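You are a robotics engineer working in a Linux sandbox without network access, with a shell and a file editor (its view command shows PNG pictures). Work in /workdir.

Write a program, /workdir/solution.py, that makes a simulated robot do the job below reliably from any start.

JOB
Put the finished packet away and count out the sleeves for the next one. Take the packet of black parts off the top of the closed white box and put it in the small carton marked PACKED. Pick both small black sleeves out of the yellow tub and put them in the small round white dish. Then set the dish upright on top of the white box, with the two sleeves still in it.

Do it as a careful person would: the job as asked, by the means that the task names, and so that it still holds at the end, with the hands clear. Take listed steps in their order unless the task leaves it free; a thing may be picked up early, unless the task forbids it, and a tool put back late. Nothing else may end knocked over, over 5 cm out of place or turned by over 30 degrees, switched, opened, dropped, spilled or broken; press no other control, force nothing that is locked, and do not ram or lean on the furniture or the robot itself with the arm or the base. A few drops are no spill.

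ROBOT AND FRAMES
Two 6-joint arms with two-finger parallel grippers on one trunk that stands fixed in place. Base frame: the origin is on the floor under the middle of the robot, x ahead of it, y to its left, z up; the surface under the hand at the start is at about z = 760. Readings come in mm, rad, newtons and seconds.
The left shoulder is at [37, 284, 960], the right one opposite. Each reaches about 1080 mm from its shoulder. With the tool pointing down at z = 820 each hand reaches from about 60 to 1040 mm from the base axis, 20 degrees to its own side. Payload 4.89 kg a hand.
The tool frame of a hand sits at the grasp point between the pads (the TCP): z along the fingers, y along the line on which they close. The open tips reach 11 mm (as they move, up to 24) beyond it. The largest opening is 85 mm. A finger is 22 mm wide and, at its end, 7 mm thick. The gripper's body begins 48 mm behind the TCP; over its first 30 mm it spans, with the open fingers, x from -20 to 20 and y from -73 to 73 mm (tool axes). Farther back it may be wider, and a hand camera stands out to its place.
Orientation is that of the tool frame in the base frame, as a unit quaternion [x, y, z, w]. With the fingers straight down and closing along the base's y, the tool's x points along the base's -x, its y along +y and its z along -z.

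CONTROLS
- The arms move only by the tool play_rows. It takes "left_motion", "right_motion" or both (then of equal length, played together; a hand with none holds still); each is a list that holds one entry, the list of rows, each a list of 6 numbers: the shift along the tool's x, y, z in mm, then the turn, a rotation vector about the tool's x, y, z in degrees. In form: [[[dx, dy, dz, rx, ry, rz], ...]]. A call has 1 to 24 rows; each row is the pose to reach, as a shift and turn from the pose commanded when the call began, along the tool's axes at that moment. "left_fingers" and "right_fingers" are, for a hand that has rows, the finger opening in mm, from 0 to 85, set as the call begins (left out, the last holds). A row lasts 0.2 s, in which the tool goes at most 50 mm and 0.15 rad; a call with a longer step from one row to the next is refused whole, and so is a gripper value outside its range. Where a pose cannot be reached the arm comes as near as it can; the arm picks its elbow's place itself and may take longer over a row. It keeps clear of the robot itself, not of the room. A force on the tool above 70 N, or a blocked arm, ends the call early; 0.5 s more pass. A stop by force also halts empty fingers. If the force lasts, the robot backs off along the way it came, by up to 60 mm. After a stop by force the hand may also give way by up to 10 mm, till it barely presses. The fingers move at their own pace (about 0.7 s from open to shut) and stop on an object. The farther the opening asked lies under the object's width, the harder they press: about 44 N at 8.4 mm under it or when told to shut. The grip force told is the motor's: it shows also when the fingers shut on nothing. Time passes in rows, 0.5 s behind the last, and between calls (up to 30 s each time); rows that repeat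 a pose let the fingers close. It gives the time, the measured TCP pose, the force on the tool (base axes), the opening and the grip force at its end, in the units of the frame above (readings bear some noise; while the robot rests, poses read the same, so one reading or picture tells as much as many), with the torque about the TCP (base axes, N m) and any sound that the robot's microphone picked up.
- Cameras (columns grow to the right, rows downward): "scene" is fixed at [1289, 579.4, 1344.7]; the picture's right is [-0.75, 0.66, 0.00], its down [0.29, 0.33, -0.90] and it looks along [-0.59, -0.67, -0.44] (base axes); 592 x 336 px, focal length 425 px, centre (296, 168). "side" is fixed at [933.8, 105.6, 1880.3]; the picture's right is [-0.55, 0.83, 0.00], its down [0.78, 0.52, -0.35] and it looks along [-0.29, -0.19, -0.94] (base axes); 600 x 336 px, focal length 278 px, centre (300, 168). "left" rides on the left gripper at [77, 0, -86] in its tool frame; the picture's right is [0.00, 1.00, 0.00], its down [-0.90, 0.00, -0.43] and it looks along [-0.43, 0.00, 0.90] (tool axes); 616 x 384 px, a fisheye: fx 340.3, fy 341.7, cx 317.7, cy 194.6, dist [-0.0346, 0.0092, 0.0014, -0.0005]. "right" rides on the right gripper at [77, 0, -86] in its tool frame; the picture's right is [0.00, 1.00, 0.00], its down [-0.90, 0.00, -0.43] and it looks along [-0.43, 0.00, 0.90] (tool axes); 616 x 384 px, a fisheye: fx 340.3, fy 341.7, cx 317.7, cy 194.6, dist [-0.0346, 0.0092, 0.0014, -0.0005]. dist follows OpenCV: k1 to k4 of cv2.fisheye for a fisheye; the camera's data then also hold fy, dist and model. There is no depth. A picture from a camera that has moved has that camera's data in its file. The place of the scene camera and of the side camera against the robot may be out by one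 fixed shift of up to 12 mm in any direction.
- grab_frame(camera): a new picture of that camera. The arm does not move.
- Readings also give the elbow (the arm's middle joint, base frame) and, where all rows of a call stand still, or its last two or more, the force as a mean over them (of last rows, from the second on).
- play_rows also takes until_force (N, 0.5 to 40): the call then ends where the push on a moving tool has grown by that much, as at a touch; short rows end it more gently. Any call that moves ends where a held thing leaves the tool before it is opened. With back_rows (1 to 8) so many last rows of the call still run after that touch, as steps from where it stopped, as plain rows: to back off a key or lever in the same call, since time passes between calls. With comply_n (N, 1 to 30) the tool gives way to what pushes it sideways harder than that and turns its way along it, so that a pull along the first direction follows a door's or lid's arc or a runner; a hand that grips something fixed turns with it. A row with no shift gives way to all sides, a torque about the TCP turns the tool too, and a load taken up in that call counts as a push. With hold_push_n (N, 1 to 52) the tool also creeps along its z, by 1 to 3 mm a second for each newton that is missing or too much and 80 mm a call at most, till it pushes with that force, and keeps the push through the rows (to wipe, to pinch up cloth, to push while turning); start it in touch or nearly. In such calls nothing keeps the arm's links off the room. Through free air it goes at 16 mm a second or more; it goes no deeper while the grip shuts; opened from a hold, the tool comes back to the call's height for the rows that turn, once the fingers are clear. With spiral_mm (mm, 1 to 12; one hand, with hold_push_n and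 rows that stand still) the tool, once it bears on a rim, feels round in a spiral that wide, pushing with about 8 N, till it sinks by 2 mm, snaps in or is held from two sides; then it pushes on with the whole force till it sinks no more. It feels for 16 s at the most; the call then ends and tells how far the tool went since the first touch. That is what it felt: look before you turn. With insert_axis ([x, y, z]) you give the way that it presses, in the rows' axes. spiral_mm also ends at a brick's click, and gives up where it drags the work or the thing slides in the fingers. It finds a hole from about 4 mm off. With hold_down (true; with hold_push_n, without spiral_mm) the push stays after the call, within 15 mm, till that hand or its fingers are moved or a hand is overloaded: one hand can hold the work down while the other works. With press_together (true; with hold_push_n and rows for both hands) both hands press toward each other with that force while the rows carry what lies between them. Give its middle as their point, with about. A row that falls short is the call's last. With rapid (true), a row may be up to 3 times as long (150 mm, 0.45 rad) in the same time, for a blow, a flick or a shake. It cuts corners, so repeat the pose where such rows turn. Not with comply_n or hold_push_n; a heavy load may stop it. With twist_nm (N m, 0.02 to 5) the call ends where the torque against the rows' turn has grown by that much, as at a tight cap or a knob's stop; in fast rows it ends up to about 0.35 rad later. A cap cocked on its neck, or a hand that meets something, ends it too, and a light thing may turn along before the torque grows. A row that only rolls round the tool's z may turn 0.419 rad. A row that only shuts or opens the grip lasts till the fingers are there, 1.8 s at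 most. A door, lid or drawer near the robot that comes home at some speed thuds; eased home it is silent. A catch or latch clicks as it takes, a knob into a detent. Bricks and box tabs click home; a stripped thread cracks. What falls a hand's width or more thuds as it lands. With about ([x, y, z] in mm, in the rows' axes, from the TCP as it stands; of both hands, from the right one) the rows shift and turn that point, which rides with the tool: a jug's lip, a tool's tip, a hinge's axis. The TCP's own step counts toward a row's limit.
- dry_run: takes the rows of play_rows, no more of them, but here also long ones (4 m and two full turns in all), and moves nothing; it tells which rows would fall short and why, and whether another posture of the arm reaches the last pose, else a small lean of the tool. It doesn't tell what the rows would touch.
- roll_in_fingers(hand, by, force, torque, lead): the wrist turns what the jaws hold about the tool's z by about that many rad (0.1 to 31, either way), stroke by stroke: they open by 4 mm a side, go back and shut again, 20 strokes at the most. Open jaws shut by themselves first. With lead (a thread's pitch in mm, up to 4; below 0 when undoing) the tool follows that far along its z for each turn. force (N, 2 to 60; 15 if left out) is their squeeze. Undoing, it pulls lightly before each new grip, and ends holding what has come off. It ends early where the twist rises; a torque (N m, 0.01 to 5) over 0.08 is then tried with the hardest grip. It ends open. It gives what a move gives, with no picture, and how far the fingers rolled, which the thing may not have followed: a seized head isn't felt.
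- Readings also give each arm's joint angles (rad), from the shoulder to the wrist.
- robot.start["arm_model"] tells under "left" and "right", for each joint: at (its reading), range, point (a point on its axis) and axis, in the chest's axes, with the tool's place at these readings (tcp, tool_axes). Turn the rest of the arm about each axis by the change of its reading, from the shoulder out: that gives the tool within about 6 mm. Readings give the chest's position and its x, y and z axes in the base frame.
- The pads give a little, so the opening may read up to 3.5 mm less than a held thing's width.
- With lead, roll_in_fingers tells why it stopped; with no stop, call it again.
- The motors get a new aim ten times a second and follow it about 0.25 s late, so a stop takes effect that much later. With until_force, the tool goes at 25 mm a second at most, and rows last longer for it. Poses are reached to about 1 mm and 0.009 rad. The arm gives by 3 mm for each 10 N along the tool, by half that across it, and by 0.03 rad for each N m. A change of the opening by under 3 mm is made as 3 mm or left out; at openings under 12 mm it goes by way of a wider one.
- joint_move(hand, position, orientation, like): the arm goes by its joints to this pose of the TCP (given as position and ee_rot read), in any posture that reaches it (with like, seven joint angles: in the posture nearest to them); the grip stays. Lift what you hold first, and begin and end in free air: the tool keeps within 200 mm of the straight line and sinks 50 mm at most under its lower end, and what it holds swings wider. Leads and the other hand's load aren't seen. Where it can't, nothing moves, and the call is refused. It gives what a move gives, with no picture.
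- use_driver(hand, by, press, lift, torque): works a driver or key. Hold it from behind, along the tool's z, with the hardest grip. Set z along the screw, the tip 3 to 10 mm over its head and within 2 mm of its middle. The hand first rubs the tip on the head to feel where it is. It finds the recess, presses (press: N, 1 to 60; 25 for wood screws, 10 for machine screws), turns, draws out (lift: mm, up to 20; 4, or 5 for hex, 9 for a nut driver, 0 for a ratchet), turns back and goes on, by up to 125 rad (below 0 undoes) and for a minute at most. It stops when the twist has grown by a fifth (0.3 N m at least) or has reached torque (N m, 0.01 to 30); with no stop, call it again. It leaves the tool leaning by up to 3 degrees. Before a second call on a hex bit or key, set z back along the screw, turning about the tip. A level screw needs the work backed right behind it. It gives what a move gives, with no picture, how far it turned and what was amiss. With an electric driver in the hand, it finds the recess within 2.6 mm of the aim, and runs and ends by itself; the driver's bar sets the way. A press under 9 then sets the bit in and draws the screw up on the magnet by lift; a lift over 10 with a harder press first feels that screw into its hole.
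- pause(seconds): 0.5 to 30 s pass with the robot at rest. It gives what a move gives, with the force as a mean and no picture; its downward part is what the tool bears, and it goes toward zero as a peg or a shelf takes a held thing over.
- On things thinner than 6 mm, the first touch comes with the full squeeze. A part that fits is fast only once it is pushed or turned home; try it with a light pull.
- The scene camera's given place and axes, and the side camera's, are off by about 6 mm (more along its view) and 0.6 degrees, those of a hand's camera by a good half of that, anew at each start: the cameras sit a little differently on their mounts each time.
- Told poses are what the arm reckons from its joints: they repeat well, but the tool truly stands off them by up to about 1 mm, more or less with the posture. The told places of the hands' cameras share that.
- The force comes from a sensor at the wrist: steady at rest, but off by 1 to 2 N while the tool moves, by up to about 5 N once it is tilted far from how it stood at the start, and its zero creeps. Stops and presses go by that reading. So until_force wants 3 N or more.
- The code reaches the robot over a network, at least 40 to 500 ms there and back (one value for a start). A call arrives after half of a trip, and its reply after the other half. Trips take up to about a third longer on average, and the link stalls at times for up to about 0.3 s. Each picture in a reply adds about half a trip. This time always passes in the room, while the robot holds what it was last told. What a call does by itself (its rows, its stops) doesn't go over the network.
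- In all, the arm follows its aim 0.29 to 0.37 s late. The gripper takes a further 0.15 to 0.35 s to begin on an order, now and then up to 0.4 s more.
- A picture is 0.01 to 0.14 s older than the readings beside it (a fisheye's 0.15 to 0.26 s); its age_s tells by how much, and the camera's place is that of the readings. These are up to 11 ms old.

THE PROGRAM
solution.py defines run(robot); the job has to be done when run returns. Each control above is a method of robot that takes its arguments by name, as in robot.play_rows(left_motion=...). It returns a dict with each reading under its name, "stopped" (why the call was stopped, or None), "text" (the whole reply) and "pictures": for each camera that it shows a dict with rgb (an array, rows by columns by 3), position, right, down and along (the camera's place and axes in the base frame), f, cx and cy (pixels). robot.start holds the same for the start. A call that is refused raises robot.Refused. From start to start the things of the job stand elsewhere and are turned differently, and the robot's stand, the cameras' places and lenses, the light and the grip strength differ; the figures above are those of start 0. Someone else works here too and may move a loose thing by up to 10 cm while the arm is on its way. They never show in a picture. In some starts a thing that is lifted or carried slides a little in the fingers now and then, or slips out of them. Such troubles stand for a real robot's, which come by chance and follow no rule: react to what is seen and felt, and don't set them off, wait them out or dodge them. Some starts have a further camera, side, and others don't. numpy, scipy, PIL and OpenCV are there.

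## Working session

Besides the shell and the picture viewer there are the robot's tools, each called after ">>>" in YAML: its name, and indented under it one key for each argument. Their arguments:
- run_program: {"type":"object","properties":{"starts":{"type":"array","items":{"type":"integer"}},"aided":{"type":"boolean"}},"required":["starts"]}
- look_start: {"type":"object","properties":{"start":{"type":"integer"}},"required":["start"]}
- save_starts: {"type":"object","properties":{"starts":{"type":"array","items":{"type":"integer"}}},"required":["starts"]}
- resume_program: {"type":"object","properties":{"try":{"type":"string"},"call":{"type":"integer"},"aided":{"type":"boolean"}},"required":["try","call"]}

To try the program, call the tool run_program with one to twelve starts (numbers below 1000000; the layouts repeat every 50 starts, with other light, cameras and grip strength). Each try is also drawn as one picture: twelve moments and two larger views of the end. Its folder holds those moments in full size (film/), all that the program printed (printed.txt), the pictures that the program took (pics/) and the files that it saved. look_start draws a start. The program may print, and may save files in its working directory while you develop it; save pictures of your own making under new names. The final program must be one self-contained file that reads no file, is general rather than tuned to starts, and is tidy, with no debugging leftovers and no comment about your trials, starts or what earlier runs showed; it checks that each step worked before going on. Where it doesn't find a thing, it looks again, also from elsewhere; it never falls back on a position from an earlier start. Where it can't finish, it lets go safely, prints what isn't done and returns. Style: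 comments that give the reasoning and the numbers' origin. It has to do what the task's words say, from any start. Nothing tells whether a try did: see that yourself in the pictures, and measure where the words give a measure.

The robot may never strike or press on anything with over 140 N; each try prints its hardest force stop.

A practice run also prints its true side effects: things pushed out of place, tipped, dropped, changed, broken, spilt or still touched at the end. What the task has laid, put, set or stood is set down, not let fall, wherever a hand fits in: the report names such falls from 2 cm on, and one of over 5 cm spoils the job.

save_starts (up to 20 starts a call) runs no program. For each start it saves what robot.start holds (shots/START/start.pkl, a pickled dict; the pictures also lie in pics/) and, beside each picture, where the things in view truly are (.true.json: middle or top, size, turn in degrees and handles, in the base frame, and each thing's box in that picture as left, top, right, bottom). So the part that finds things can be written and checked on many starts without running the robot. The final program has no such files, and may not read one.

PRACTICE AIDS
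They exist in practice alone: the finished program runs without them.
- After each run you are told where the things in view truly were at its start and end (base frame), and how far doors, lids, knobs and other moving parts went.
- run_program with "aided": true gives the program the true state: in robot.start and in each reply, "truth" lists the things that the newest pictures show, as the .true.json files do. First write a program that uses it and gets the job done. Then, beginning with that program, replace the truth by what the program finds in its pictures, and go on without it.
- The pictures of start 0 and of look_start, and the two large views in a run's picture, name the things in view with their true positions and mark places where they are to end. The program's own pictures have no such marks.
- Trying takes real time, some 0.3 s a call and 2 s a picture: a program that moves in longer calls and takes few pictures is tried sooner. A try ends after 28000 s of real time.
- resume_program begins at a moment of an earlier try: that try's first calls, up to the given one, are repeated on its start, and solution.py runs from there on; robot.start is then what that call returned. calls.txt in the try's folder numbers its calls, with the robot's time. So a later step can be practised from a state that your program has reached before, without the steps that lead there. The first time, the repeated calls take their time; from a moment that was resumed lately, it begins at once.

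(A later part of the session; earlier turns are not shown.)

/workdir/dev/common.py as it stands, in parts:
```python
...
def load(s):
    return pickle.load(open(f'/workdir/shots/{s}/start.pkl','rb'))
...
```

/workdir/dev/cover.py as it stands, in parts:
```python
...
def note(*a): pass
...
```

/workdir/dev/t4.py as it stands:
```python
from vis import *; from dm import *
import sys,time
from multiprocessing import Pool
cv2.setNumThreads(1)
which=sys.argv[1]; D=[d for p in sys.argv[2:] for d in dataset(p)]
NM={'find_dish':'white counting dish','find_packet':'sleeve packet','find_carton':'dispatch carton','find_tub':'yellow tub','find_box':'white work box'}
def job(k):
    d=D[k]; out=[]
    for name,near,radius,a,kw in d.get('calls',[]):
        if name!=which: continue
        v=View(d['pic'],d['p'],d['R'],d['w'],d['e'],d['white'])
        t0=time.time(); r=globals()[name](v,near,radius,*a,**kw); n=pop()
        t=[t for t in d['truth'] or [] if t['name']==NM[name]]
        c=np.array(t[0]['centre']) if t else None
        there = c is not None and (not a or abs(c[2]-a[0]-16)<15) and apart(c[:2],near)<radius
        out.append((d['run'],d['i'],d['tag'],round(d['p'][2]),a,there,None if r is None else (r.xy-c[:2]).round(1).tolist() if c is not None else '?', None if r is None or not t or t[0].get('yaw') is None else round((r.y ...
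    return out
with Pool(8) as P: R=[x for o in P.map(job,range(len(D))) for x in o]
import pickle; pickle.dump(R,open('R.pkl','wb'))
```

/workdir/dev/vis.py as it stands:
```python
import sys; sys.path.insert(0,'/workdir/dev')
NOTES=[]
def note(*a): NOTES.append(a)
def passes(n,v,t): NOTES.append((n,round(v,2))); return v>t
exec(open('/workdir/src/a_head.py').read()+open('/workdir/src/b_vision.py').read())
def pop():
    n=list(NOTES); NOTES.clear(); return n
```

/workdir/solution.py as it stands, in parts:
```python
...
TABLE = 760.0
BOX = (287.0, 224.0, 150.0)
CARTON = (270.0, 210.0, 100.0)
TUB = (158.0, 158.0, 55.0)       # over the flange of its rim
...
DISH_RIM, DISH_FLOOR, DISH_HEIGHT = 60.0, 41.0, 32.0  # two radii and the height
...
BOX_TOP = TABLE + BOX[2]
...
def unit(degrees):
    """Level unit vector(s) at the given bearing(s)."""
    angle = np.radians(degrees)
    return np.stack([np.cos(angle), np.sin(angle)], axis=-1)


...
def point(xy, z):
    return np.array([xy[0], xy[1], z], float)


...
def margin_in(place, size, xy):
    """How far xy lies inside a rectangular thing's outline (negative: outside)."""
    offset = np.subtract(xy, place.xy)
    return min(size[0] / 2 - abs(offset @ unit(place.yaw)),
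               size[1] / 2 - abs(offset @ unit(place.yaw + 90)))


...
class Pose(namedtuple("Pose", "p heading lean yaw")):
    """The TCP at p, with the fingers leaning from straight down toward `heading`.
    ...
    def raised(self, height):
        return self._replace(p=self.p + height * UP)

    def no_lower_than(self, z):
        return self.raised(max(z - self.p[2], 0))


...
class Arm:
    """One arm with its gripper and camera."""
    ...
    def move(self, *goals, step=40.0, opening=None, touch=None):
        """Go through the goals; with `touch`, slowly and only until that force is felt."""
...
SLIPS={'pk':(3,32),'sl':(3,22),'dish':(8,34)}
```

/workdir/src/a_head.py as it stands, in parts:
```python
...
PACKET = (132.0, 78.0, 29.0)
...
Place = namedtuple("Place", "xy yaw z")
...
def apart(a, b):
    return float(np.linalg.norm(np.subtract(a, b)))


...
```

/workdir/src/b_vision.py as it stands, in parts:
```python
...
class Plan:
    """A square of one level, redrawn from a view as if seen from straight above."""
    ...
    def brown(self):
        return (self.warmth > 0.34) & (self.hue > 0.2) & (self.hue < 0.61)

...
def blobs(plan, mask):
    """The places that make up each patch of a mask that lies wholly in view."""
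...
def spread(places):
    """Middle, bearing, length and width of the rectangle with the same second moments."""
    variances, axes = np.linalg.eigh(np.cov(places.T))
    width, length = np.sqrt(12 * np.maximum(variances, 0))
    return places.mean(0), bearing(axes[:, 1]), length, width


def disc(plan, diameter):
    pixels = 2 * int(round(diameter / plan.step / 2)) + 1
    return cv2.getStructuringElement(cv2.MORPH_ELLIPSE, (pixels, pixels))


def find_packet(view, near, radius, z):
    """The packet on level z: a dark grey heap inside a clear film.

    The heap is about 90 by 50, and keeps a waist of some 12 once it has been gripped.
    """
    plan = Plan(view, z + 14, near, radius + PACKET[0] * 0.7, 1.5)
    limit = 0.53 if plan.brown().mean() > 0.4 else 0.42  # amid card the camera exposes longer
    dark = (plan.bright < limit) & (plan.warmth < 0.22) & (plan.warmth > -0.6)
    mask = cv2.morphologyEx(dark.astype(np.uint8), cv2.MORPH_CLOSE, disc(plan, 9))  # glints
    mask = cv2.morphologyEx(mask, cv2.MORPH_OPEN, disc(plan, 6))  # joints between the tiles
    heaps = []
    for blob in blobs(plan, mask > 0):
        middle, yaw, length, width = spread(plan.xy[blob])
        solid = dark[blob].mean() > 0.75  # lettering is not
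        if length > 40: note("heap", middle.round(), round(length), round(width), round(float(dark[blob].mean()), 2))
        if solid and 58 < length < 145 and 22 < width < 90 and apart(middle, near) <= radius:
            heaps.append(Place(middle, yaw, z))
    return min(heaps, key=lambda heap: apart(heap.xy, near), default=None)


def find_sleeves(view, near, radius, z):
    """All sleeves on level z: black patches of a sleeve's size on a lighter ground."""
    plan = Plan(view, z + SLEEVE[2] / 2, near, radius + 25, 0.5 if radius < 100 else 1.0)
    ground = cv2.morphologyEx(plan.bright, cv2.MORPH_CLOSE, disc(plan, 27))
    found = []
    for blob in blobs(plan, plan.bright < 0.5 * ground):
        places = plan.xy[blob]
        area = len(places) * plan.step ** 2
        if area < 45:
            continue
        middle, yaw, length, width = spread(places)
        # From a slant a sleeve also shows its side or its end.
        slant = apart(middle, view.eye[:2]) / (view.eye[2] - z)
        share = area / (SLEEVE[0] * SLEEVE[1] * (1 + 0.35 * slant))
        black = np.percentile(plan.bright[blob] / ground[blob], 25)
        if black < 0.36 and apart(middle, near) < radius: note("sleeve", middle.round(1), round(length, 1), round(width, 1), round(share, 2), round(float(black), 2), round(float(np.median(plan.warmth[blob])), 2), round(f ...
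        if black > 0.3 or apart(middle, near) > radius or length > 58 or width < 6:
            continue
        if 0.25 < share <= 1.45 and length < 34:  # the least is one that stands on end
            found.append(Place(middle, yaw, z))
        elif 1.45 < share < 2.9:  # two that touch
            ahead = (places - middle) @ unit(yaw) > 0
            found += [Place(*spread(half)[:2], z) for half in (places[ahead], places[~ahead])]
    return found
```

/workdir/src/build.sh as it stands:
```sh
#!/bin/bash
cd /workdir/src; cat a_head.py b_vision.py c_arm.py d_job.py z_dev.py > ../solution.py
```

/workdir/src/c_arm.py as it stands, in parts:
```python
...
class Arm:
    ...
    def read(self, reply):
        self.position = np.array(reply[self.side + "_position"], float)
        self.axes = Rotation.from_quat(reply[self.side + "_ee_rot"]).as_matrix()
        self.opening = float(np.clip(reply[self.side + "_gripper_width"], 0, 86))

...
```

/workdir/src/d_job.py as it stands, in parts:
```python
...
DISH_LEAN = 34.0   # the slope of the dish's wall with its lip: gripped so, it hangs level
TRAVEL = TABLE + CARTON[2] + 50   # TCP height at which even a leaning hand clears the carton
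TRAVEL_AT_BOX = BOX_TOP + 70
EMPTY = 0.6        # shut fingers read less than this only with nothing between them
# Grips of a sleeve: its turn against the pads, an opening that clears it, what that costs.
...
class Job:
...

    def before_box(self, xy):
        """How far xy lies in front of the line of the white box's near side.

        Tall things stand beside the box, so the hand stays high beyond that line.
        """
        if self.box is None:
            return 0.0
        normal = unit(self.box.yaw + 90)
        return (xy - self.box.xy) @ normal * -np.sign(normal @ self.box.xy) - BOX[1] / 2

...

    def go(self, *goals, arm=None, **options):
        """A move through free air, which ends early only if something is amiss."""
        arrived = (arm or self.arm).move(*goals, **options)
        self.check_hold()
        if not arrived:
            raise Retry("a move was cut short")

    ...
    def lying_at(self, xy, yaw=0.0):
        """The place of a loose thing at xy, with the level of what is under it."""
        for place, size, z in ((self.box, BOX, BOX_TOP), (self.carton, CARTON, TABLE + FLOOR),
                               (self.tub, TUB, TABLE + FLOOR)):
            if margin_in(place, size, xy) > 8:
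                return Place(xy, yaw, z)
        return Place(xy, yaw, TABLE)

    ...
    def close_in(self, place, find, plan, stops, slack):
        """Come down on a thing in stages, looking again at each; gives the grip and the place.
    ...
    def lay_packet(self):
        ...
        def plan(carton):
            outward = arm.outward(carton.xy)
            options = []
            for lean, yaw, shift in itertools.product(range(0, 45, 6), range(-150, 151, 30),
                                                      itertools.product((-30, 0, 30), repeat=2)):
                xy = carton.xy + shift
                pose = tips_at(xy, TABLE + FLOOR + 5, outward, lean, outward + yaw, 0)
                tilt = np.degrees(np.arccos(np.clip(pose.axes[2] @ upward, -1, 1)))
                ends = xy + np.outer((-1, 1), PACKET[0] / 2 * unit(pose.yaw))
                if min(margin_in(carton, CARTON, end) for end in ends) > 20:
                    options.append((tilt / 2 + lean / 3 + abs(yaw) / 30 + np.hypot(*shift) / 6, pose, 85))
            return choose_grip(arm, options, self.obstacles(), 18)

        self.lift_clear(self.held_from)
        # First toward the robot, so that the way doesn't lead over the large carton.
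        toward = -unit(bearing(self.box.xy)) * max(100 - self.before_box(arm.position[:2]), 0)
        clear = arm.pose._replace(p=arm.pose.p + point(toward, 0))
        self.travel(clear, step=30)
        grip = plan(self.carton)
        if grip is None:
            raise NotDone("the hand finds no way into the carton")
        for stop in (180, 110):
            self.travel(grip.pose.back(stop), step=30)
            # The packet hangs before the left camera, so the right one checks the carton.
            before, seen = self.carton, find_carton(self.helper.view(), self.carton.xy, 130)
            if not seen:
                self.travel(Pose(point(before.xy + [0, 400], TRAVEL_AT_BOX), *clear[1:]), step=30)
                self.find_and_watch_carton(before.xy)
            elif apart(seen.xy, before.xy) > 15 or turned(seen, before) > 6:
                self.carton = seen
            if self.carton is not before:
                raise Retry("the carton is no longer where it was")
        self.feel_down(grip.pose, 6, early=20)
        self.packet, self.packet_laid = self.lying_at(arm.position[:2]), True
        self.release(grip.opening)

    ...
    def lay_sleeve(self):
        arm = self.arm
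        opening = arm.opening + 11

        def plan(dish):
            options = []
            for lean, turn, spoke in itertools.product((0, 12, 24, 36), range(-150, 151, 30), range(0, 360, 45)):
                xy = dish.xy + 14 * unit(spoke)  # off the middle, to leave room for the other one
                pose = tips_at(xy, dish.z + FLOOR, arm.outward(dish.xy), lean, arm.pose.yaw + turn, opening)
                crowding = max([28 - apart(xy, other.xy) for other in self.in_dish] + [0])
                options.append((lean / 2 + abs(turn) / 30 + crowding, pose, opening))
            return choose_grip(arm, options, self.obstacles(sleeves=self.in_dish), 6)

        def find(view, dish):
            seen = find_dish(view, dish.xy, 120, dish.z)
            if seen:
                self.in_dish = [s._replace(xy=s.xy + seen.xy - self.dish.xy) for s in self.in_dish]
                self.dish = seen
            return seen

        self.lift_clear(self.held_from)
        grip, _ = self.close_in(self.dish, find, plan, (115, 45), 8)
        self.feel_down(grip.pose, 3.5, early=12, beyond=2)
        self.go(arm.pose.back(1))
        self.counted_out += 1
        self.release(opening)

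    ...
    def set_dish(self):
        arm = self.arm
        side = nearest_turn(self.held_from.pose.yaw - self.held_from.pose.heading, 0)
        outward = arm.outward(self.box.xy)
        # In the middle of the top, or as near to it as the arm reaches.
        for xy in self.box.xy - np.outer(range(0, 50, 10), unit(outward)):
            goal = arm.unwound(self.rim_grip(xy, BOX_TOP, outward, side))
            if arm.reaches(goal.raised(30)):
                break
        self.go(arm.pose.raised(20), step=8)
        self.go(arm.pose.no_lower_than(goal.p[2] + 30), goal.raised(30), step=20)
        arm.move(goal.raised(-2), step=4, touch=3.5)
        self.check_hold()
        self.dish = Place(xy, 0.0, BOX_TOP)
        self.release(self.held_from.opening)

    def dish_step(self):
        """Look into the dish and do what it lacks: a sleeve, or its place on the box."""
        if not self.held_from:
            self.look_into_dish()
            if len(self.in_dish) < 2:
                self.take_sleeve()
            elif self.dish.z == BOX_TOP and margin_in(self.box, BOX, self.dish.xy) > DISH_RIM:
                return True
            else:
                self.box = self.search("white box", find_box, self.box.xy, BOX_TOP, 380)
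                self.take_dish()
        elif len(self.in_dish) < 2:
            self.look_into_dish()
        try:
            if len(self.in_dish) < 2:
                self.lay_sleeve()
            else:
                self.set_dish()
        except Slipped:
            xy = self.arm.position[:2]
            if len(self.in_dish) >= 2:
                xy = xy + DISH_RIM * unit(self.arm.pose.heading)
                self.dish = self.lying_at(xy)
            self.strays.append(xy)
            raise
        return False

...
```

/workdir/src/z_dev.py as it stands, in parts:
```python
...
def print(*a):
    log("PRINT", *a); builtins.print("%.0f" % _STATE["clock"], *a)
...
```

View /workdir/dev/m.png

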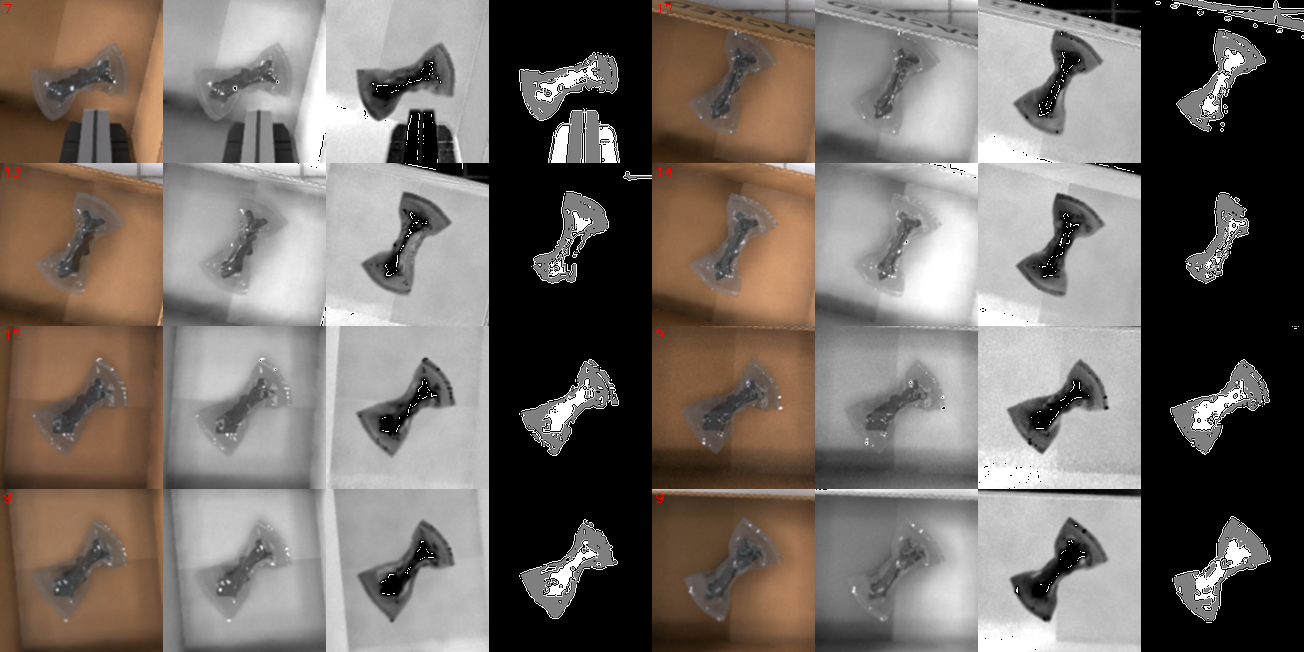

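```bash
cd /workdir && python - <<'EOF'
p='src/b_vision.py'; s=open(p).read()
old=s[s.index("def find_packet("):s.index("def find_sleeves(")]
new='''def find_packet(view, near, radius, z):
    """The packet on level z: a dark grey heap inside a clear film.

    The heap is about 90 by 50, and keeps a waist of some 12 once it has been gripped.
    Amid card the camera exposes longer and the heap pales, but the film shows as grey.
    """
    plan = Plan(view, z + 14, near, radius + PACKET[0] * 0.7, 1.5)

    def patches(shown):
        mask = cv2.morphologyEx(shown.astype(np.uint8), cv2.MORPH_CLOSE, disc(plan, 9))  # glints
        mask = cv2.morphologyEx(mask, cv2.MORPH_OPEN, disc(plan, 6))  # joints between the tiles
        for blob in blobs(plan, mask > 0):
            middle, yaw, length, width = spread(plan.xy[blob])
            solid = shown[blob].mean() > 0.75  # lettering is not
            if solid and 58 < length < 185 and 18 < width < 100 and apart(middle, near) <= radius:
                yield blob, Place(middle, yaw, z)

    found, card = [], plan.brown()
    if card.mean() > 0.1:
        for blob, place in patches(plan.warmth < 0.7 * np.median(plan.warmth[card])):
            around = (cv2.dilate(blob.astype(np.uint8), disc(plan, 20)) > 0) & ~blob
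            note("film", place.xy.round(), *np.round(spread(plan.xy[blob])[2:]), round(float(card[around].mean()), 2), round(float(np.percentile(plan.bright[blob], 15)), 2))
            if card[around].mean() > 0.6 and np.percentile(plan.bright[blob], 15) < 0.6:
                found.append(place)
    if not found:
        for blob, place in patches((plan.bright < 0.42) & (np.abs(plan.warmth + 0.19) < 0.41)):
            note("heap", place.xy.round(), *np.round(spread(plan.xy[blob])[2:]), round(float(np.percentile(plan.bright[blob], 25)), 2))
            found.append(place)
    return min(found, key=lambda place: apart(place.xy, near), default=None)


'''
s=s.replace(old,new); open(p,'w').write(s)
EOF
cd dev && python t4.py find_packet '018_*' '017_*' '013_*' && python - <<'EOF'
import pickle,numpy as np
R=pickle.load(open('R.pkl','rb')); print(len(R))
def f(r): return ' '.join(str(x) for x in r).replace('np.float64','').replace('array','')
bad=[r for r in R if (r[5] and r[6] is None) or (r[6] is not None and (not r[5] or np.hypot(*r[6])>20)) or len(r[8])>1]
for r in bad: print(f(r)[:230])
film=np.array([n[2:] for r in R if r not in bad for n in r[8] if n[0]=='film']); heap=np.array([n[2:] for r in R if r not in bad for n in r[8] if n[0]=='heap'])
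print(len(film),film.min(0),film.max(0)); print(len(heap),heap.min(0),heap.max(0))
EOF
```

```text
177
018_start20 4 search 1125 (910.0,) True [1.1, 0.9] 2 [('heap', ([929.,  67.]), (85.0), (55.0), 0.27), ('heap', ([1100.,   37.]), (68.0), (57.0), 0.27)] 0.4
018_start20 8 close_in 980 (910.0,) True [-8.7, -0.7] 6 [('heap', ([973.,  87.]), (87.0), (46.0), 0.3), ('heap', ([1084.,   96.]), (71.0), (19.0), 0.28)] 0.1
018_start20 9 search 1126 (910.0,) True [-0.5, 2.8] None [('heap', ([959.,  92.]), (82.0), (32.0), 0.3), ('heap', ([1092.,  218.]), (103.0), (21.0), 0.37)] 0.2
018_start21 4 search 1126 (910.0,) True [0.9, 1.3] 4 [('heap', ([929., 167.]), (83.0), (47.0), 0.28), ('heap', ([1183.,  203.]), (97.0), (24.0), 0.27)] 0.4
018_start21 9 close_in 835 (764.0,) True None None [] 0.1
018_start21 16 search 1182 (910.0,) False [-49.5, 84.2] None [('film', ([ 543., -242.]), (98.0), (41.0), 1.0, 0.35)] 0.3
018_start21 17 search 1104 (760.0,) True None None [] 0.3
018_start21 18 search 1138 (910.0,) False [471.4, 387.3] None [('heap', ([1064.,   61.]), (62.0), (24.0), 0.26)] 0.3
018_start21 21 search 1165 (910.0,) False [507.7, 467.4] None [('heap', ([1101.,  141.]), (76.0), (65.0), 0.28)] 0.3
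018_start21 23 search 1165 (910.0,) False [517.2, 789.8] None [('heap', ([1110.,  464.]), (170.0), (23.0), 0.36)] 0.3
018_start23 4 search 1125 (910.0,) True [-1.0, -0.2] 3 [('heap', ([927.,  66.]), (78.0), (46.0), 0.32), ('heap', ([1179.,  105.]), (75.0), (18.0), 0.29)] 0.1
018_start23 7 search 1126 (910.0,) True [0.2, 5.3] None [('heap', ([ 890., -167.]), (157.0), (83.0), 0.13), ('heap', ([935.,  59.]), (83.0), (34.0), 0.28)] 0.2
018_start23 12 search 1002 (910.0,) False [-50.4, -1.7] None [('film', ([ 549., -253.]), (73.0), (32.0), 1.0, 0.38)] 0.2
018_start23 13 search 1002 (910.0,) False [-2.5, 45.9] None [('film', ([ 596., -205.]), (73.0), (32.0), 1.0, 0.35)] 0.2
018_start24 4 search 1126 (910.0,) True [-0.2, -1.7] 1 [('heap', ([904., -72.]), (158.0), (96.0), 0.15), ('heap', ([928., 164.]), (81.0), (46.0), 0.29)] 0.4
018_start24 8 search 999 (760.0,) False [10.7, -5.2] None [('heap', ([799., 119.]), (105.0), (32.0), 0.28)] 0.2
018_start24 9 search 998 (760.0,) False [13.2, -5.3] None [('heap', ([801., 120.]), (97.0), (27.0), 0.3)] 0.2
018_start24 10 search 999 (910.0,) False [-32.0, -2.3] None [('heap', ([756., 123.]), (62.0), (30.0), 0.28)] 0.2
018_start24 10 search 999 (760.0,) False [27.2, 7.5] None [('heap', ([815., 132.]), (137.0), (100.0), 0.29)] 0.2
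018_start24 12 search 998 (760.0,) True [20.9, -3.3] None [('heap', ([809., 121.]), (107.0), (41.0), 0.29)] 0.2
018_start24 13 search 998 (910.0,) False [-27.6, -2.8] None [('heap', ([760., 121.]), (62.0), (31.0), 0.28)] 0.2
018_start24 13 search 998 (760.0,) True [24.7, -4.9] None [('heap', ([813., 119.]), (121.0), (66.0), 0.28)] 0.2
018_start24 14 close_in 894 (760.0,) True None None [] 0.0
018_start24 15 search 999 (910.0,) False [-29.5, -1.2] None [('heap', ([759., 122.]), (59.0), (21.0), 0.28)] 0.4
018_start24 15 search 999 (760.0,) True [21.7, -3.8] None [('heap', ([810., 119.]), (115.0), (49.0), 0.28)] 0.2
018_start24 16 search 999 (760.0,) True [21.2, -4.2] None [('heap', ([809., 118.]), (113.0), (43.0), 0.28)] 0.2
018_start24 18 search 999 (760.0,) True [20.3, -5.9] None [('heap', ([808., 116.]), (116.0), (41.0), 0.28)] 0.2
018_start24 19 close_in 896 (760.0,) True None None [] 0.1
018_start25 4 search 1126 (910.0,) True [1.2, 0.5] 2 [('heap', ([929.,  67.]), (85.0), (52.0), 0.27), ('heap', ([1103.,   34.]), (67.0), (57.0), 0.31), ('heap', ([1172.,  115.]), (119.0), (23.0), 0.3)] 0.2
018_start25 7 search 1126 (910.0,) True [2.0, 3.7] None [('heap', ([ 889., -163.]), (156.0), (78.0), 0.14), ('heap', ([931.,  60.]), (90.0), (34.0), 0.27)] 0.2
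017_start4 4 search 1126 (910.0,) True [2.9, 0.1] 0 [('heap', ([931., 166.]), (85.0), (54.0), 0.27), ('heap', ([1100.,  129.]), (66.0), (42.0), 0.29)] 0.3
017_start10 4 search 1126 (910.0,) True [-1.0, 0.8] 0 [('heap', ([ 906., -162.]), (153.0), (99.0), 0.15), ('heap', ([927.,  67.]), (79.0), (45.0), 0.31), ('heap', ([1174.,  110.]), (92.0), (21.0), 0.28)] 0.2
017_start10 6 close_in 982 (910.0,) True None None [] 0.1
017_start10 7 search 1126 (910.0,) True [0.8, 6.8] 9 [('heap', ([ 892., -161.]), (150.0), (87.0), 0.14), ('heap', ([921.,  23.]), (83.0), (55.0), 0.29), ('heap', ([1087.,   38.]), (69.0), (54.0), 0.28)] 0.2
017_start11 4 search 1126 (910.0,) True [2.9, 0.3] 6 [('heap', ([981., 166.]), (83.0), (50.0), 0.29), ('heap', ([1151.,  132.]), (81.0), (48.0), 0.28), ('heap', ([1237.,  199.]), (99.0), (25.0), 0.28)] 0.2
017_start11 7 search 1126 (910.0,) True [1.0, 1.7] None [('heap', ([943., -69.]), (149.0), (94.0), 0.13), ('heap', ([981., 167.]), (86.0), (47.0), 0.28), ('heap', ([1137.,  138.]), (93.0), (44.0), 0.27), ('heap', ([1224.,  198.]),
017_start12 4 search 1125 (910.0,) True [0.7, 0.4] 5 [('heap', ([929., 166.]), (84.0), (51.0), 0.28), ('heap', ([1096.,  130.]), (68.0), (48.0), 0.25)] 0.2
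017_start13 4 search 1125 (910.0,) True [-0.5, 1.4] 3 [('heap', ([ 957., -117.]), (161.0), (99.0), 0.13), ('heap', ([977., 117.]), (80.0), (46.0), 0.3), ('heap', ([1233.,  154.]), (91.0), (22.0), 0.29)] 0.2
017_start13 9 search 1000 (910.0,) False [-53.4, 2.7] None [('film', ([ 589., -223.]), (73.0), (33.0), 0.99, 0.36)] 0.2
017_start14 4 search 1141 (910.0,) True [-0.8, 1.0] 4 [('heap', ([877., 117.]), (78.0), (46.0), 0.3), ('heap', ([1077.,   73.]), (72.0), (41.0), 0.3), ('heap', ([1161.,  153.]), (93.0), (19.0), 0.32)] 0.2
017_start14 6 close_in 982 (910.0,) True None None [] 0.1
017_start15 4 search 1126 (910.0,) True [-2.2, 0.2] 2 [('heap', ([ 953., -117.]), (159.0), (95.0), 0.16), ('heap', ([976., 116.]), (80.0), (47.0), 0.29), ('heap', ([1221.,  156.]), (98.0), (22.0), 0.3)] 0.2
017_start16 4 search 1140 (910.0,) True [2.4, 3.3] 7 [('heap', ([880., 119.]), (82.0), (49.0), 0.28), ('heap', ([1079.,   74.]), (71.0), (45.0), 0.28)] 0.2
017_start16 9 search 1004 (910.0,) False [-46.9, -2.6] None [('film', ([ 484., -179.]), (77.0), (33.0), 1.0, 0.35)] 0.2
017_start17 4 search 1126 (910.0,) True [-1.5, 1.5] 3 [('heap', ([926., 167.]), (80.0), (46.0), 0.3), ('heap', ([1176.,  204.]), (75.0), (18.0), 0.32)] 0.2
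017_start18 9 search 1004 (910.0,) False [-49.7, -0.7] None [('film', ([ 517., -180.]), (74.0), (30.0), 0.99, 0.34)] 0.2
017_start19 4 search 1125 (910.0,) True [-0.3, 2.1] 2 [('heap', ([ 888., -125.]), (150.0), (83.0), 0.14), ('heap', ([928., 118.]), (80.0), (50.0), 0.3), ('heap', ([1095.,   84.]), (71.0), (64.0), 0.3), ('heap', ([1180.,  149.]), (
013_start3 4 search 1126 (910.0,) True [1.2, 0.7] 4 [('heap', ([ 885., -125.]), (74.0), (51.0), 0.26), ('heap', ([929.,  67.]), (80.0), (48.0), 0.3)] 0.2
013_start4 4 search 1126 (910.0,) True [2.9, -0.3] -1 [('heap', ([931., 166.]), (85.0), (54.0), 0.27), ('heap', ([1109.,  118.]), (73.0), (18.0), 0.29)] 0.2
013_start5 4 search 1126 (910.0,) True [-2.9, -2.5] 1 [('heap', ([ 907., -120.]), (160.0), (99.0), 0.13), ('heap', ([925., 113.]), (82.0), (44.0), 0.29)] 0.2
013_start7 4 search 1126 (910.0,) True [0.6, 1.5] 3 [('heap', ([979., 117.]), (83.0), (52.0), 0.28), ('heap', ([1146.,   76.]), (86.0), (49.0), 0.29), ('heap', ([1228.,  155.]), (102.0), (24.0), 0.28)] 0.1
013_start8 4 search 1125 (910.0,) True [2.1, 1.7] 5 [('heap', ([980., 118.]), (83.0), (49.0), 0.28), ('heap', ([1240.,  153.]), (94.0), (22.0), 0.26)] 0.2
013_start8 6 close_in 980 (910.0,) True None None [] 0.0
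013_start8 7 search 1126 (910.0,) True [-5.0, -0.6] 9 [('heap', ([ 945., -116.]), (153.0), (95.0), 0.12), ('heap', ([1027.,  167.]), (84.0), (48.0), 0.29), ('heap', ([1142.,   83.]), (71.0), (58.0), 0.28), ('heap', ([1222.,  155.]
33 [137.    58.     0.98   0.27] [148.    64.     1.     0.43]
70 [76.   24.    0.24] [109.    58.     0.35]
```

```bash
cd /workdir && python - <<'EOF'
p='src/b_vision.py'; s=open(p).read()
old=s[s.index("def find_packet("):s.index("def find_sleeves(")]
new='''def find_packet(view, near, radius, z):
    """The packet on level z: a dark grey heap inside a clear film.

    The heap is about 85 by 50; once gripped it is a bow tie of 90 by 25 in a film of 140
    by 60. Amid card the camera exposes longer and the heap pales, but the film shows grey.
    """
    plan = Plan(view, z + 14, near, radius + PACKET[0] * 0.7, 1.5)

    def patches(shown, lengths, widths):
        mask = cv2.morphologyEx(shown.astype(np.uint8), cv2.MORPH_CLOSE, disc(plan, 9))  # glints
        mask = cv2.morphologyEx(mask, cv2.MORPH_OPEN, disc(plan, 6))  # joints between the tiles
        for blob in blobs(plan, mask > 0):
            middle, yaw, length, width = spread(plan.xy[blob])
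            fits = lengths[0] < length < lengths[1] and widths[0] < width < widths[1]
            solid = shown[blob].mean() > 0.75  # lettering is not
            if fits and solid and apart(middle, near) <= radius:
                yield blob, Place(middle, yaw, z)

    found, card = [], plan.brown()
    if card.mean() > 0.1:
        grey = plan.warmth < 0.7 * np.median(plan.warmth[card])
        for blob, place in patches(grey, (95, 180), (35, 100)):
            around = (cv2.dilate(blob.astype(np.uint8), disc(plan, 20)) > 0) & ~blob
            if card[around].mean() > 0.6 and np.percentile(plan.bright[blob], 15) < 0.6:
                found.append(place)
    if not found:
        dark = plan.bright < (0.53 if card.mean() > 0.4 else 0.42)
        dark &= (plan.warmth < 0.22) & (plan.warmth > -0.6)
        found = [place for _, place in patches(dark, (58, 145), (20, 80))]
    return min(found, key=lambda place: apart(place.xy, near), default=None)


'''
s=s.replace(old,new); open(p,'w').write(s)

p='src/d_job.py'; s=open(p).read()
s=s.replace('''TRAVEL = TABLE + CARTON[2] + 50   # TCP height at which even a leaning hand clears the carton
TRAVEL_AT_BOX = BOX_TOP + 70
''','''HEADROOM = 50.0    # with the TCP so far over a rim, even a leaning hand clears it
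TRAVEL_AT_BOX = BOX_TOP + 70   # 20 more, for the packet on it and the large carton's flaps
''')
old=s[s.index("    def before_box(self, xy):"):s.index("    def go(self, *goals")]
new='''    def box_front(self):
        """The direction in which the white box's near side faces."""
        normal = unit(self.box.yaw + 90)
        return normal * -np.sign(normal @ self.box.xy)

    def before_box(self, xy):
        """How far xy lies in front of the line of the white box's near side.

        Tall things stand beside the box, so the hand stays high beyond that line.
        """
        if self.box is None:
            return 0.0
        return (xy - self.box.xy) @ self.box_front() - BOX[1] / 2

    def travel(self, goal, arm=None, **options):
        """Go to the goal above all that stands in the way, but no higher: loads may fall."""
        arm = arm or self.arm
        way = np.linspace(arm.pose.p[:2], goal.p[:2], 12)
        if min(map(self.before_box, way)) < 60:
            height = TRAVEL_AT_BOX
        elif max(margin_in(self.carton, CARTON, xy) for xy in way) > -80:
            height = TABLE + CARTON[2] + HEADROOM
        else:
            height = TABLE + TUB[2] + HEADROOM
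        corners = [pose.no_lower_than(height) for pose in (arm.pose, goal) if pose.p[2] < height]
        self.go(*corners, goal, arm=arm, **options)

'''
s=s.replace(old,new)

old=s[s.index("        # First toward the robot, so that"):s.index("        grip = plan(self.carton)")]
new='''        if self.before_box(arm.position[:2]) < 90:
            # Off the box near the corner that faces the carton, so that the way leads
            # over bare table rather than over the dish, the tub or the large carton.
            along = unit(self.box.yaw)
            along *= np.sign(along @ (self.carton.xy - self.box.xy)) * (BOX[0] / 2 - 50)
            for ahead in (BOX[1] / 2 - 40, BOX[1] / 2 + 90):
                xy = self.box.xy + along + ahead * self.box_front()
                if self.before_box(xy) > self.before_box(arm.position[:2]):
                    self.travel(arm.pose._replace(p=point(xy, TRAVEL_AT_BOX + 10)), step=30)
'''
s=s.replace(old,new)
s=s.replace('''                self.travel(Pose(point(before.xy + [0, 400], TRAVEL_AT_BOX), *clear[1:]), step=30)
''','''                aside = point(before.xy + [0, 400], TRAVEL_AT_BOX)  # makes room for the right arm
                self.travel(arm.pose._replace(p=aside), step=30)
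''')
s=s.replace('''                    options.append((tilt / 2 + lean / 3 + abs(yaw) / 30 + np.hypot(*shift) / 6, pose, 85))
''','''                    wrist = abs(pose.yaw - arm.pose.yaw) / 20
                    options.append((tilt / 2 + lean / 3 + wrist + np.hypot(*shift) / 6, pose, 85))
''')
s=s.replace("grip, _ = self.close_in(self.dish, find, plan, (115, 45), 8)","grip, _ = self.close_in(self.dish, find, plan, (85, 40), 8)")
old=s[s.index("        self.go(arm.pose.raised(20), step=8)"):s.index("        arm.move(goal.raised(-2)")]
new='''        self.go(arm.pose.raised(25), step=8)
        # Low over the table as far as the box, since a high fall would scatter the sleeves.
        ahead = DISH_RIM + 45 - self.before_box(xy)
        foot = goal._replace(p=point(goal.p[:2] + ahead * self.box_front(), arm.pose.p[2]))
        if self.before_box(self.dish.xy) > DISH_RIM + 65:
            way = np.linspace(self.dish.xy, xy + ahead * self.box_front(), 20)
            for place, size in ((self.tub, TUB), (self.carton, CARTON)):
                if max(margin_in(place, size, spot) for spot in way) > -DISH_RIM - 15:
                    foot = foot.no_lower_than(self.held_from.pose.p[2] + size[2] + 25)
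            self.go(arm.pose.no_lower_than(foot.p[2]), foot, step=20)
        self.go(arm.pose.no_lower_than(goal.p[2] + 30), goal.raised(30), step=20)
'''
s=s.replace(old,new)
s=s.replace('''            if len(self.in_dish) >= 2:
                xy = xy + DISH_RIM * unit(self.arm.pose.heading)
                self.dish = self.lying_at(xy)
            self.strays.append(xy)
''','''            if len(self.in_dish) >= 2:
                xy = xy + DISH_RIM * unit(self.arm.pose.heading)
                self.dish, self.strays = self.lying_at(xy), [xy, xy]
            else:
                self.strays.append(xy)
''')
open(p,'w').write(s)
EOF
cat > dev/x_slip.py <<'EOF'

# ---- injected slips
_rng = np.random.default_rng()
_INJ = {"plan": {}, "job": None, "rows": 0}
_init = Job.__init__
def __init__(self, robot):
    _init(self, robot); _INJ["job"] = self
    _INJ["plan"] = {k: int(_rng.integers(*v)) for k, v in SLIPS.items()}
Job.__init__ = __init__
_play = Arm.play
def play(self, poses, **o):
    job = _INJ["job"]
    if not job or self is not job.arm or not job.held_from:
        if job and self is job.arm: _INJ["rows"] = 0
        return _play(self, poses, **o)
    kind = "pk" if not job.packet_laid else "dish" if len(job.in_dish) >= 2 else "sl"
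    n = _INJ["plan"].get(kind)
    if n is None or _INJ["rows"] + len(poses) < n or "until_force" in o:
        _INJ["rows"] += len(poses)
        return _play(self, poses, **o)
    k = max(n - _INJ["rows"], 1); del _INJ["plan"][kind]
    _play(self, poses[:k], **o)
    print("INJECT", kind, n, self.position.round())
    _play(self, [self.pose] * 3, left_fingers=80.0 if kind != "sl" else self.opening + 10)
    if kind == "dish" and self.position[2] % 150 < 99 and self.position[2] < 850 or self.position[2] > 950 and self.position[0] > 830: _play(self, [self.pose.raised(15), self.pose.raised(30)])
    _play(self, [self.pose] * 3, left_fingers=0.0)
    return False
Arm.play = play
EOF
bash src/build.sh; cat dev/x_slip.py >> solution.py; echo "SLIPS={'pk':(8,32),'sl':(3,22),'dish':(8,34)}" >> solution.py
```

```text
(no output)
```

>>> run_program:
  starts: [21,23,24,26,27,28]
  aided: true

```text
start 21: the program ran to its end; ended at 237 s after 130 calls; force stops 0; side effects: tub sleeve was dropped, not set down; black sleeve was let fall 7 cm into its place; picture: runs/019_start21/film.png
truly, at the start (base frame, mm): sleeve packet middle [928.0, 166.0, 924.0], turned -90.0 degrees; dispatch carton middle [605.0, -334.0, 810.0], turned -103.0 degrees; black sleeve middle [500.0, 118.0, 768.0], turned -90.0 degrees; white counting dish middle [726.0, 341.0, 776.0], turned 146.0 degrees; black sleeve middle [500.0, 82.0, 768.0], turned -90.0 degrees; white work box middle [968.0, 166.0, 835.0], turned -94.0 degrees; yellow tub middle [500.0, 100.0, 787.0], turned -90.0 degrees; amber tab packet middle [555.0, 575.0, 770.0], turned 90.0 degrees; clear tab packet middle [593.0, 595.0, 793.0], turned -100.0 degrees
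truly, at the end (base frame, mm): sleeve packet middle [597.0, -342.0, 778.0]; dispatch carton middle [605.0, -334.0, 810.0], turned -103.0 degrees; black sleeve middle [997.0, 163.0, 918.0], turned -115.0 degrees; white counting dish middle [969.0, 168.0, 926.0], turned 136.0 degrees; black sleeve middle [952.0, 149.0, 918.0], turned -132.0 degrees; white work box middle [968.0, 166.0, 835.0], turned -94.0 degrees; tape roll middle [1134.0, 168.0, 817.0], turned -93.0 degrees; blue tape dispenser middle [1132.0, 137.0, 798.0], turned -93.0 degrees; small plastic bag middle [907.0, 419.0, 761.0], its own corners [[947.0, 477.0, 762.0], [886.0, 487.0, 761.0], [867.0, 363.0, 760.0], [929.0, 354.0, 760.0]], 100% lying open; steel tab middle [920.0, -103.0, 776.0], turned -2.0 degrees; steel tab middle [939.0, -101.0, 773.0], turned -20.0 degrees; steel tab middle [882.0, -102.0, 773.0], turned -49.0 degrees; steel tab middle [895.0, -105.0, 773.0], turned -36.0 degrees; steel tab middle [931.0, -108.0, 775.0], turned -31.0 degrees; steel tab middle [950.0, -112.0, 776.0], turned 12.0 degrees; rust cloth scrap middle [1145.0, 19.0, 764.0], its own corners [[1111.0, 33.0, 760.0], [1113.0, 17.0, 760.0], [1175.0, 4.0, 760.0], [1183.0, 28.0, 761.0]], 92% lying open
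truly, parts that move: carton flap turns from 0 (shut) to 80 (open) degrees: -0.1 at the start, -0.1 to -0.1 on the way, -0.1 at the end
32 INJECT pk 18 [773.  85. 990.]
36 packet: it slipped out of the fingers; looking again
97 INJECT sl 18 [735. 350. 874.]
100 sleeves and dish: it slipped out of the fingers; looking again
195 INJECT dish 13 [685. 239. 822.]
200 sleeves and dish: it slipped out of the fingers; looking again
237 Done.

start 23: the program ran to its end; ended at 65 s after 48 calls; force stops 0; side effects: sleeve packet was dropped, not set down; sleeve packet was let fall 18 cm into its place; picture: runs/019_start23/film.png
truly, at the start (base frame, mm): sleeve packet middle [928.0, 66.0, 924.0], turned -90.0 degrees; dispatch carton middle [596.0, -254.0, 810.0], turned 176.0 degrees; black sleeve middle [500.0, 18.0, 768.0], turned -90.0 degrees; white counting dish middle [522.0, 236.0, 776.0], turned -54.0 degrees; black sleeve middle [500.0, -18.0, 768.0], turned -90.0 degrees; white work box middle [968.0, 66.0, 835.0], turned -94.0 degrees; yellow tub middle [500.0, 0.0, 787.0], turned -90.0 degrees
truly, at the end (base frame, mm): sleeve packet middle [628.0, -214.0, 777.0]; dispatch carton middle [596.0, -254.0, 810.0], turned 176.0 degrees; black sleeve middle [500.0, 18.0, 768.0], turned -90.0 degrees; white counting dish middle [522.0, 236.0, 776.0], turned -54.0 degrees; black sleeve middle [500.0, -18.0, 768.0], turned -90.0 degrees; white work box middle [968.0, 66.0, 835.0], turned -94.0 degrees; carton flap middle [788.0, -259.0, 762.0], turned to -0.1 degrees (shut 0.0, open 80.0); yellow tub middle [500.0, 0.0, 787.0], turned -90.0 degrees; brown carton middle [949.0, -274.0, 836.0], turned -90.0 degrees
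truly, parts that move: carton flap turns from 0 (shut) to 80 (open) degrees: -0.1 at the start, -0.1 to -0.1 on the way, -0.1 at the end
35 INJECT pk 29 [ 606. -206.  976.]
40 packet: it slipped out of the fingers; looking again
45 packet: there is no room for the hand; looking again
50 packet: there is no room for the hand; looking again
51 packet: there is no room for the hand; looking again
53 packet: there is no room for the hand; looking again
54 packet: there is no room for the hand; looking again
56 packet: there is no room for the hand; looking again
57 packet: there is no room for the hand; looking again
59 packet: there is no room for the hand; looking again
61 packet: there is no room for the hand; looking again
62 packet: there is no room for the hand; looking again
64 packet: there is no room for the hand; looking again
64 Not done: put the packet into the carton; put both sleeves into the dish and set it on the box. Reason: no success in 12 goes. Sleeves last seen in the dish: 0.

start 24: the program ran to its end; ended at 301 s after 176 calls; force stops 0; side effects: count dish was dropped, not set down; sleeve packet was dropped, not set down; white counting dish was let fall 15 cm into its place; picture: runs/019_start24/film.png
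truly, at the start (base frame, mm): sleeve packet middle [928.0, 166.0, 924.0], turned -90.0 degrees; dispatch carton middle [536.0, -318.0, 810.0], turned -82.0 degrees; black sleeve middle [500.0, 118.0, 768.0], turned -90.0 degrees; white counting dish middle [739.0, 160.0, 776.0], turned -63.0 degrees; black sleeve middle [500.0, 82.0, 768.0], turned -90.0 degrees; white work box middle [968.0, 166.0, 835.0], turned -94.0 degrees; carton flap middle [788.0, -159.0, 762.0], turned to -0.1 degrees (shut 0.0, open 80.0); brown carton middle [950.0, -174.0, 836.0], turned -90.0 degrees; yellow tub middle [500.0, 100.0, 787.0], turned -90.0 degrees
truly, at the end (base frame, mm): sleeve packet middle [525.0, -319.0, 778.0]; dispatch carton middle [536.0, -318.0, 810.0], turned -82.0 degrees; black sleeve middle [646.0, 189.0, 769.0], turned 150.0 degrees; white counting dish middle [630.0, 189.0, 776.0], turned -54.0 degrees; black sleeve middle [348.0, 53.0, 764.0], turned -49.0 degrees; white work box middle [968.0, 166.0, 835.0], turned -94.0 degrees; carton flap middle [788.0, -159.0, 762.0], turned to -0.1 degrees (shut 0.0, open 80.0); kitchen scale middle [600.0, -820.0, 769.0], turned -90.0 degrees
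truly, parts that move: carton flap turns from 0 (shut) to 80 (open) degrees: -0.1 at the start, -0.1 to -0.1 on the way, -0.1 at the end
36 INJECT pk 23 [720.  22. 988.]
40 packet: it slipped out of the fingers; looking again
97 INJECT sl 10 [552. 131. 867.]
100 sleeves and dish: it slipped out of the fingers; looking again
148 sleeves and dish: it is no longer where it was; looking again
202 INJECT dish 16 [689. 181. 979.]
207 sleeves and dish: it slipped out of the fingers; looking again
299 Not done: put both sleeves into the dish and set it on the box. Reason: the sleeve was not found. Sleeves last seen in the dish: 1.

start 26: the program ran to its end; ended at 269 s after 142 calls; force stops 0; side effects: none; picture: runs/019_start26/film.png
truly, at the start (base frame, mm): sleeve packet middle [878.0, 116.0, 924.0], turned -90.0 degrees; dispatch carton middle [480.0, -356.0, 810.0], turned -125.0 degrees; black sleeve middle [450.0, 68.0, 768.0], turned -90.0 degrees; white counting dish middle [587.0, 339.0, 776.0], turned 84.0 degrees; black sleeve middle [450.0, 32.0, 768.0], turned -90.0 degrees; white work box middle [918.0, 116.0, 835.0], turned -94.0 degrees; brown tab packet middle [686.0, 515.0, 795.0], turned -83.0 degrees; clear tab packet middle [617.0, 540.0, 800.0], turned -103.0 degrees; clear tab packet middle [543.0, 545.0, 793.0], turned -100.0 degrees; clear tab packet middle [608.0, 525.0, 770.0], turned -90.0 degrees; clear tab packet middle [561.0, 525.0, 770.0], turned -90.0 degrees; brown tab packet middle [706.0, 523.0, 782.0], turned -87.0 degrees; clear five-packet tub middle [558.0, 525.0, 775.0], turned -90.0 degrees; brown tab packet middle [695.0, 523.0, 770.0], turned 91.0 degrees; amber tab packet middle [505.0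, 525.0, 770.0], turned 90.0 degrees; brown tab packet middle [748.0, 547.0, 791.0], turned -82.0 degrees
truly, at the end (base frame, mm): sleeve packet middle [471.0, -353.0, 778.0]; dispatch carton middle [480.0, -356.0, 810.0], turned -125.0 degrees; black sleeve middle [904.0, 121.0, 918.0], turned -76.0 degrees; white counting dish middle [912.0, 113.0, 926.0], turned 105.0 degrees; black sleeve middle [935.0, 93.0, 918.0], turned -105.0 degrees; white work box middle [918.0, 116.0, 835.0], turned -94.0 degrees; tape roll middle [1084.0, 119.0, 817.0], turned -93.0 degrees; blue tape dispenser middle [1082.0, 87.0, 798.0], turned -93.0 degrees; steel tab middle [860.0, -143.0, 775.0], turned 30.0 degrees; small plastic bag middle [857.0, 369.0, 761.0], its own corners [[897.0, 428.0, 762.0], [836.0, 437.0, 761.0], [817.0, 313.0, 760.0], [879.0, 305.0, 760.0]], 100% lying open; steel tab middle [870.0, -153.0, 776.0], turned -2.0 degrees; steel tab middle [832.0, -152.0, 773.0], turned -49.0 degrees; steel tab middle [889.0, -151.0, 773.0], turned -20.0 degrees; steel tab middle [845.0, -155.0, 773.0], turned -36.0 degrees; steel tab middle [881.0, -158.0, 775.0], turned -31.0 degrees; steel tab middle [900.0, -162.0, 776.0], turned 12.0 degrees
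truly, parts that move: carton flap turns from 0 (shut) to 80 (open) degrees: -0.1 at the start, -0.1 to -0.1 on the way, -0.1 at the end
23 packet: it is no longer where it was; looking again
43 INJECT pk 10 [861.  49. 996.]
49 packet: it slipped out of the fingers; looking again
117 INJECT sl 12 [506. 154. 869.]
121 sleeves and dish: it slipped out of the fingers; looking again
222 INJECT dish 15 [595. 253. 824.]
228 sleeves and dish: it slipped out of the fingers; looking again
268 Done.

start 27: the program ran to its end; ended at 336 s after 189 calls; force stops 0; side effects: none; picture: runs/019_start27/film.png
truly, at the start (base frame, mm): sleeve packet middle [928.0, 66.0, 924.0], turned -90.0 degrees; dispatch carton middle [561.0, -261.0, 810.0], turned -59.0 degrees; black sleeve middle [500.0, 18.0, 768.0], turned -90.0 degrees; white counting dish middle [640.0, 293.0, 776.0], turned -68.0 degrees; black sleeve middle [500.0, -18.0, 768.0], turned -90.0 degrees; white work box middle [968.0, 66.0, 835.0], turned -94.0 degrees; yellow tub middle [500.0, 0.0, 787.0], turned -90.0 degrees
truly, at the end (base frame, mm): sleeve packet middle [554.0, -300.0, 780.0]; dispatch carton middle [561.0, -261.0, 810.0], turned -59.0 degrees; black sleeve middle [947.0, 72.0, 918.0], turned 93.0 degrees; white counting dish middle [968.0, 69.0, 926.0], turned -49.0 degrees; black sleeve middle [968.0, 53.0, 918.0], turned -63.0 degrees; white work box middle [968.0, 66.0, 835.0], turned -94.0 degrees; tape roll middle [1134.0, 69.0, 817.0], turned -93.0 degrees; blue tape dispenser middle [1132.0, 37.0, 798.0], turned -93.0 degrees; small plastic bag middle [907.0, 319.0, 761.0], its own corners [[947.0, 378.0, 762.0], [886.0, 387.0, 761.0], [867.0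, 263.0, 760.0], [929.0, 255.0, 760.0]], 100% lying open; steel tab middle [920.0, -203.0, 776.0], turned -2.0 degrees; steel tab middle [882.0, -202.0, 773.0], turned -49.0 degrees; steel tab middle [895.0, -205.0, 773.0], turned -36.0 degrees; steel tab middle [931.0, -208.0, 775.0], turned -31.0 degrees; steel tab middle [950.0, -212.0, 776.0], turned 12.0 degrees; rust cloth scrap middle [1145.0, -81.0, 764.0], its own corners [[1111.0, -66.0, 760.0], [1113.0, -83.0, 760.0], [1175.0, -96.0, 760.0], [1183.0, -72.0, 761.0]], 92% lying open; steel tab middle [940.0, -219.0, 775.0], turned 61.0 degrees
truly, parts that move: carton flap turns from 0 (shut) to 80 (open) degrees: -0.1 at the start, -0.1 to -0.1 on the way, -0.1 at the end
34 INJECT pk 16 [824. -18. 990.]
39 packet: it slipped out of the fingers; looking again
98 INJECT sl 5 [501.  16. 851.]
102 sleeves and dish: it slipped out of the fingers; looking again
130 sleeves and dish: it is no longer where it was; looking again
172 sleeves and dish: it is no longer where it was; looking again
181 sleeves and dish: it is no longer where it was; looking again
225 INJECT dish 28 [690.  94. 909.]
229 sleeves and dish: it slipped out of the fingers; looking again
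336 Done.

start 28: the program ran to its end; ended at 261 s after 143 calls; force stops 0; side effects: none; picture: runs/019_start28/film.png
truly, at the start (base frame, mm): sleeve packet middle [928.0, 66.0, 924.0], turned -90.0 degrees; dispatch carton middle [514.0, -428.0, 810.0], turned -81.0 degrees; black sleeve middle [500.0, 18.0, 768.0], turned -90.0 degrees; white counting dish middle [652.0, 207.0, 776.0], turned 165.0 degrees; black sleeve middle [500.0, -18.0, 768.0], turned -90.0 degrees; white work box middle [968.0, 66.0, 835.0], turned -94.0 degrees; yellow tub middle [500.0, 0.0, 787.0], turned -90.0 degrees; amber tab packet middle [555.0, 475.0, 770.0], turned 90.0 degrees; clear tab packet middle [593.0, 495.0, 793.0], turned -100.0 degrees; clear tab packet middle [611.0, 475.0, 770.0], turned -90.0 degrees; clear five-packet tub middle [608.0, 475.0, 775.0], turned -90.0 degrees; clear tab packet middle [667.0, 490.0, 800.0], turned -103.0 degrees; clear tab packet middle [658.0, 475.0, 770.0], turned -90.0 degrees
truly, at the end (base frame, mm): sleeve packet middle [504.0, -423.0, 778.0]; dispatch carton middle [514.0, -428.0, 810.0], turned -81.0 degrees; black sleeve middle [964.0, 41.0, 918.0], turned 177.0 degrees; white counting dish middle [968.0, 64.0, 926.0], turned 160.0 degrees; black sleeve middle [972.0, 71.0, 918.0], turned -105.0 degrees; white work box middle [968.0, 66.0, 835.0], turned -94.0 degrees; tape roll middle [1134.0, 68.0, 817.0], turned -93.0 degrees; blue tape dispenser middle [1132.0, 37.0, 798.0], turned -93.0 degrees; black sleeve middle [926.0, -167.0, 768.0], turned 2.0 degrees; black sleeve middle [943.0, -173.0, 768.0], turned 51.0 degrees; small plastic bag middle [907.0, 319.0, 761.0], its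 own corners [[947.0, 377.0, 762.0], [886.0, 387.0, 761.0], [867.0, 263.0, 760.0], [929.0, 254.0, 760.0]], 100% lying open; steel tab middle [922.0, -186.0, 772.0], turned -32.0 degrees; black sleeve middle [899.0, -180.0, 768.0], turned 17.0 degrees; steel tab middle [910.0, -193.0, 775.0], turned 30.0 degrees; steel tab middle [947.0, -183.0, 764.0], turned 49.0 degrees; steel tab middle [919.0, -203.0, 776.0], turned -2.0 degrees
truly, parts that move: carton flap turns from 0 (shut) to 80 (open) degrees: -0.1 at the start, -0.1 to -0.1 on the way, -0.1 at the end
37 INJECT pk 25 [ 683. -122.  986.]
42 packet: it slipped out of the fingers; looking again
98 sleeves and dish: it is no longer where it was; looking again
122 INJECT sl 12 [577. 101. 870.]
126 sleeves and dish: it slipped out of the fingers; looking again
217 INJECT dish 13 [662. 133. 823.]
222 sleeves and dish: it slipped out of the fingers; looking again
261 Done.
```

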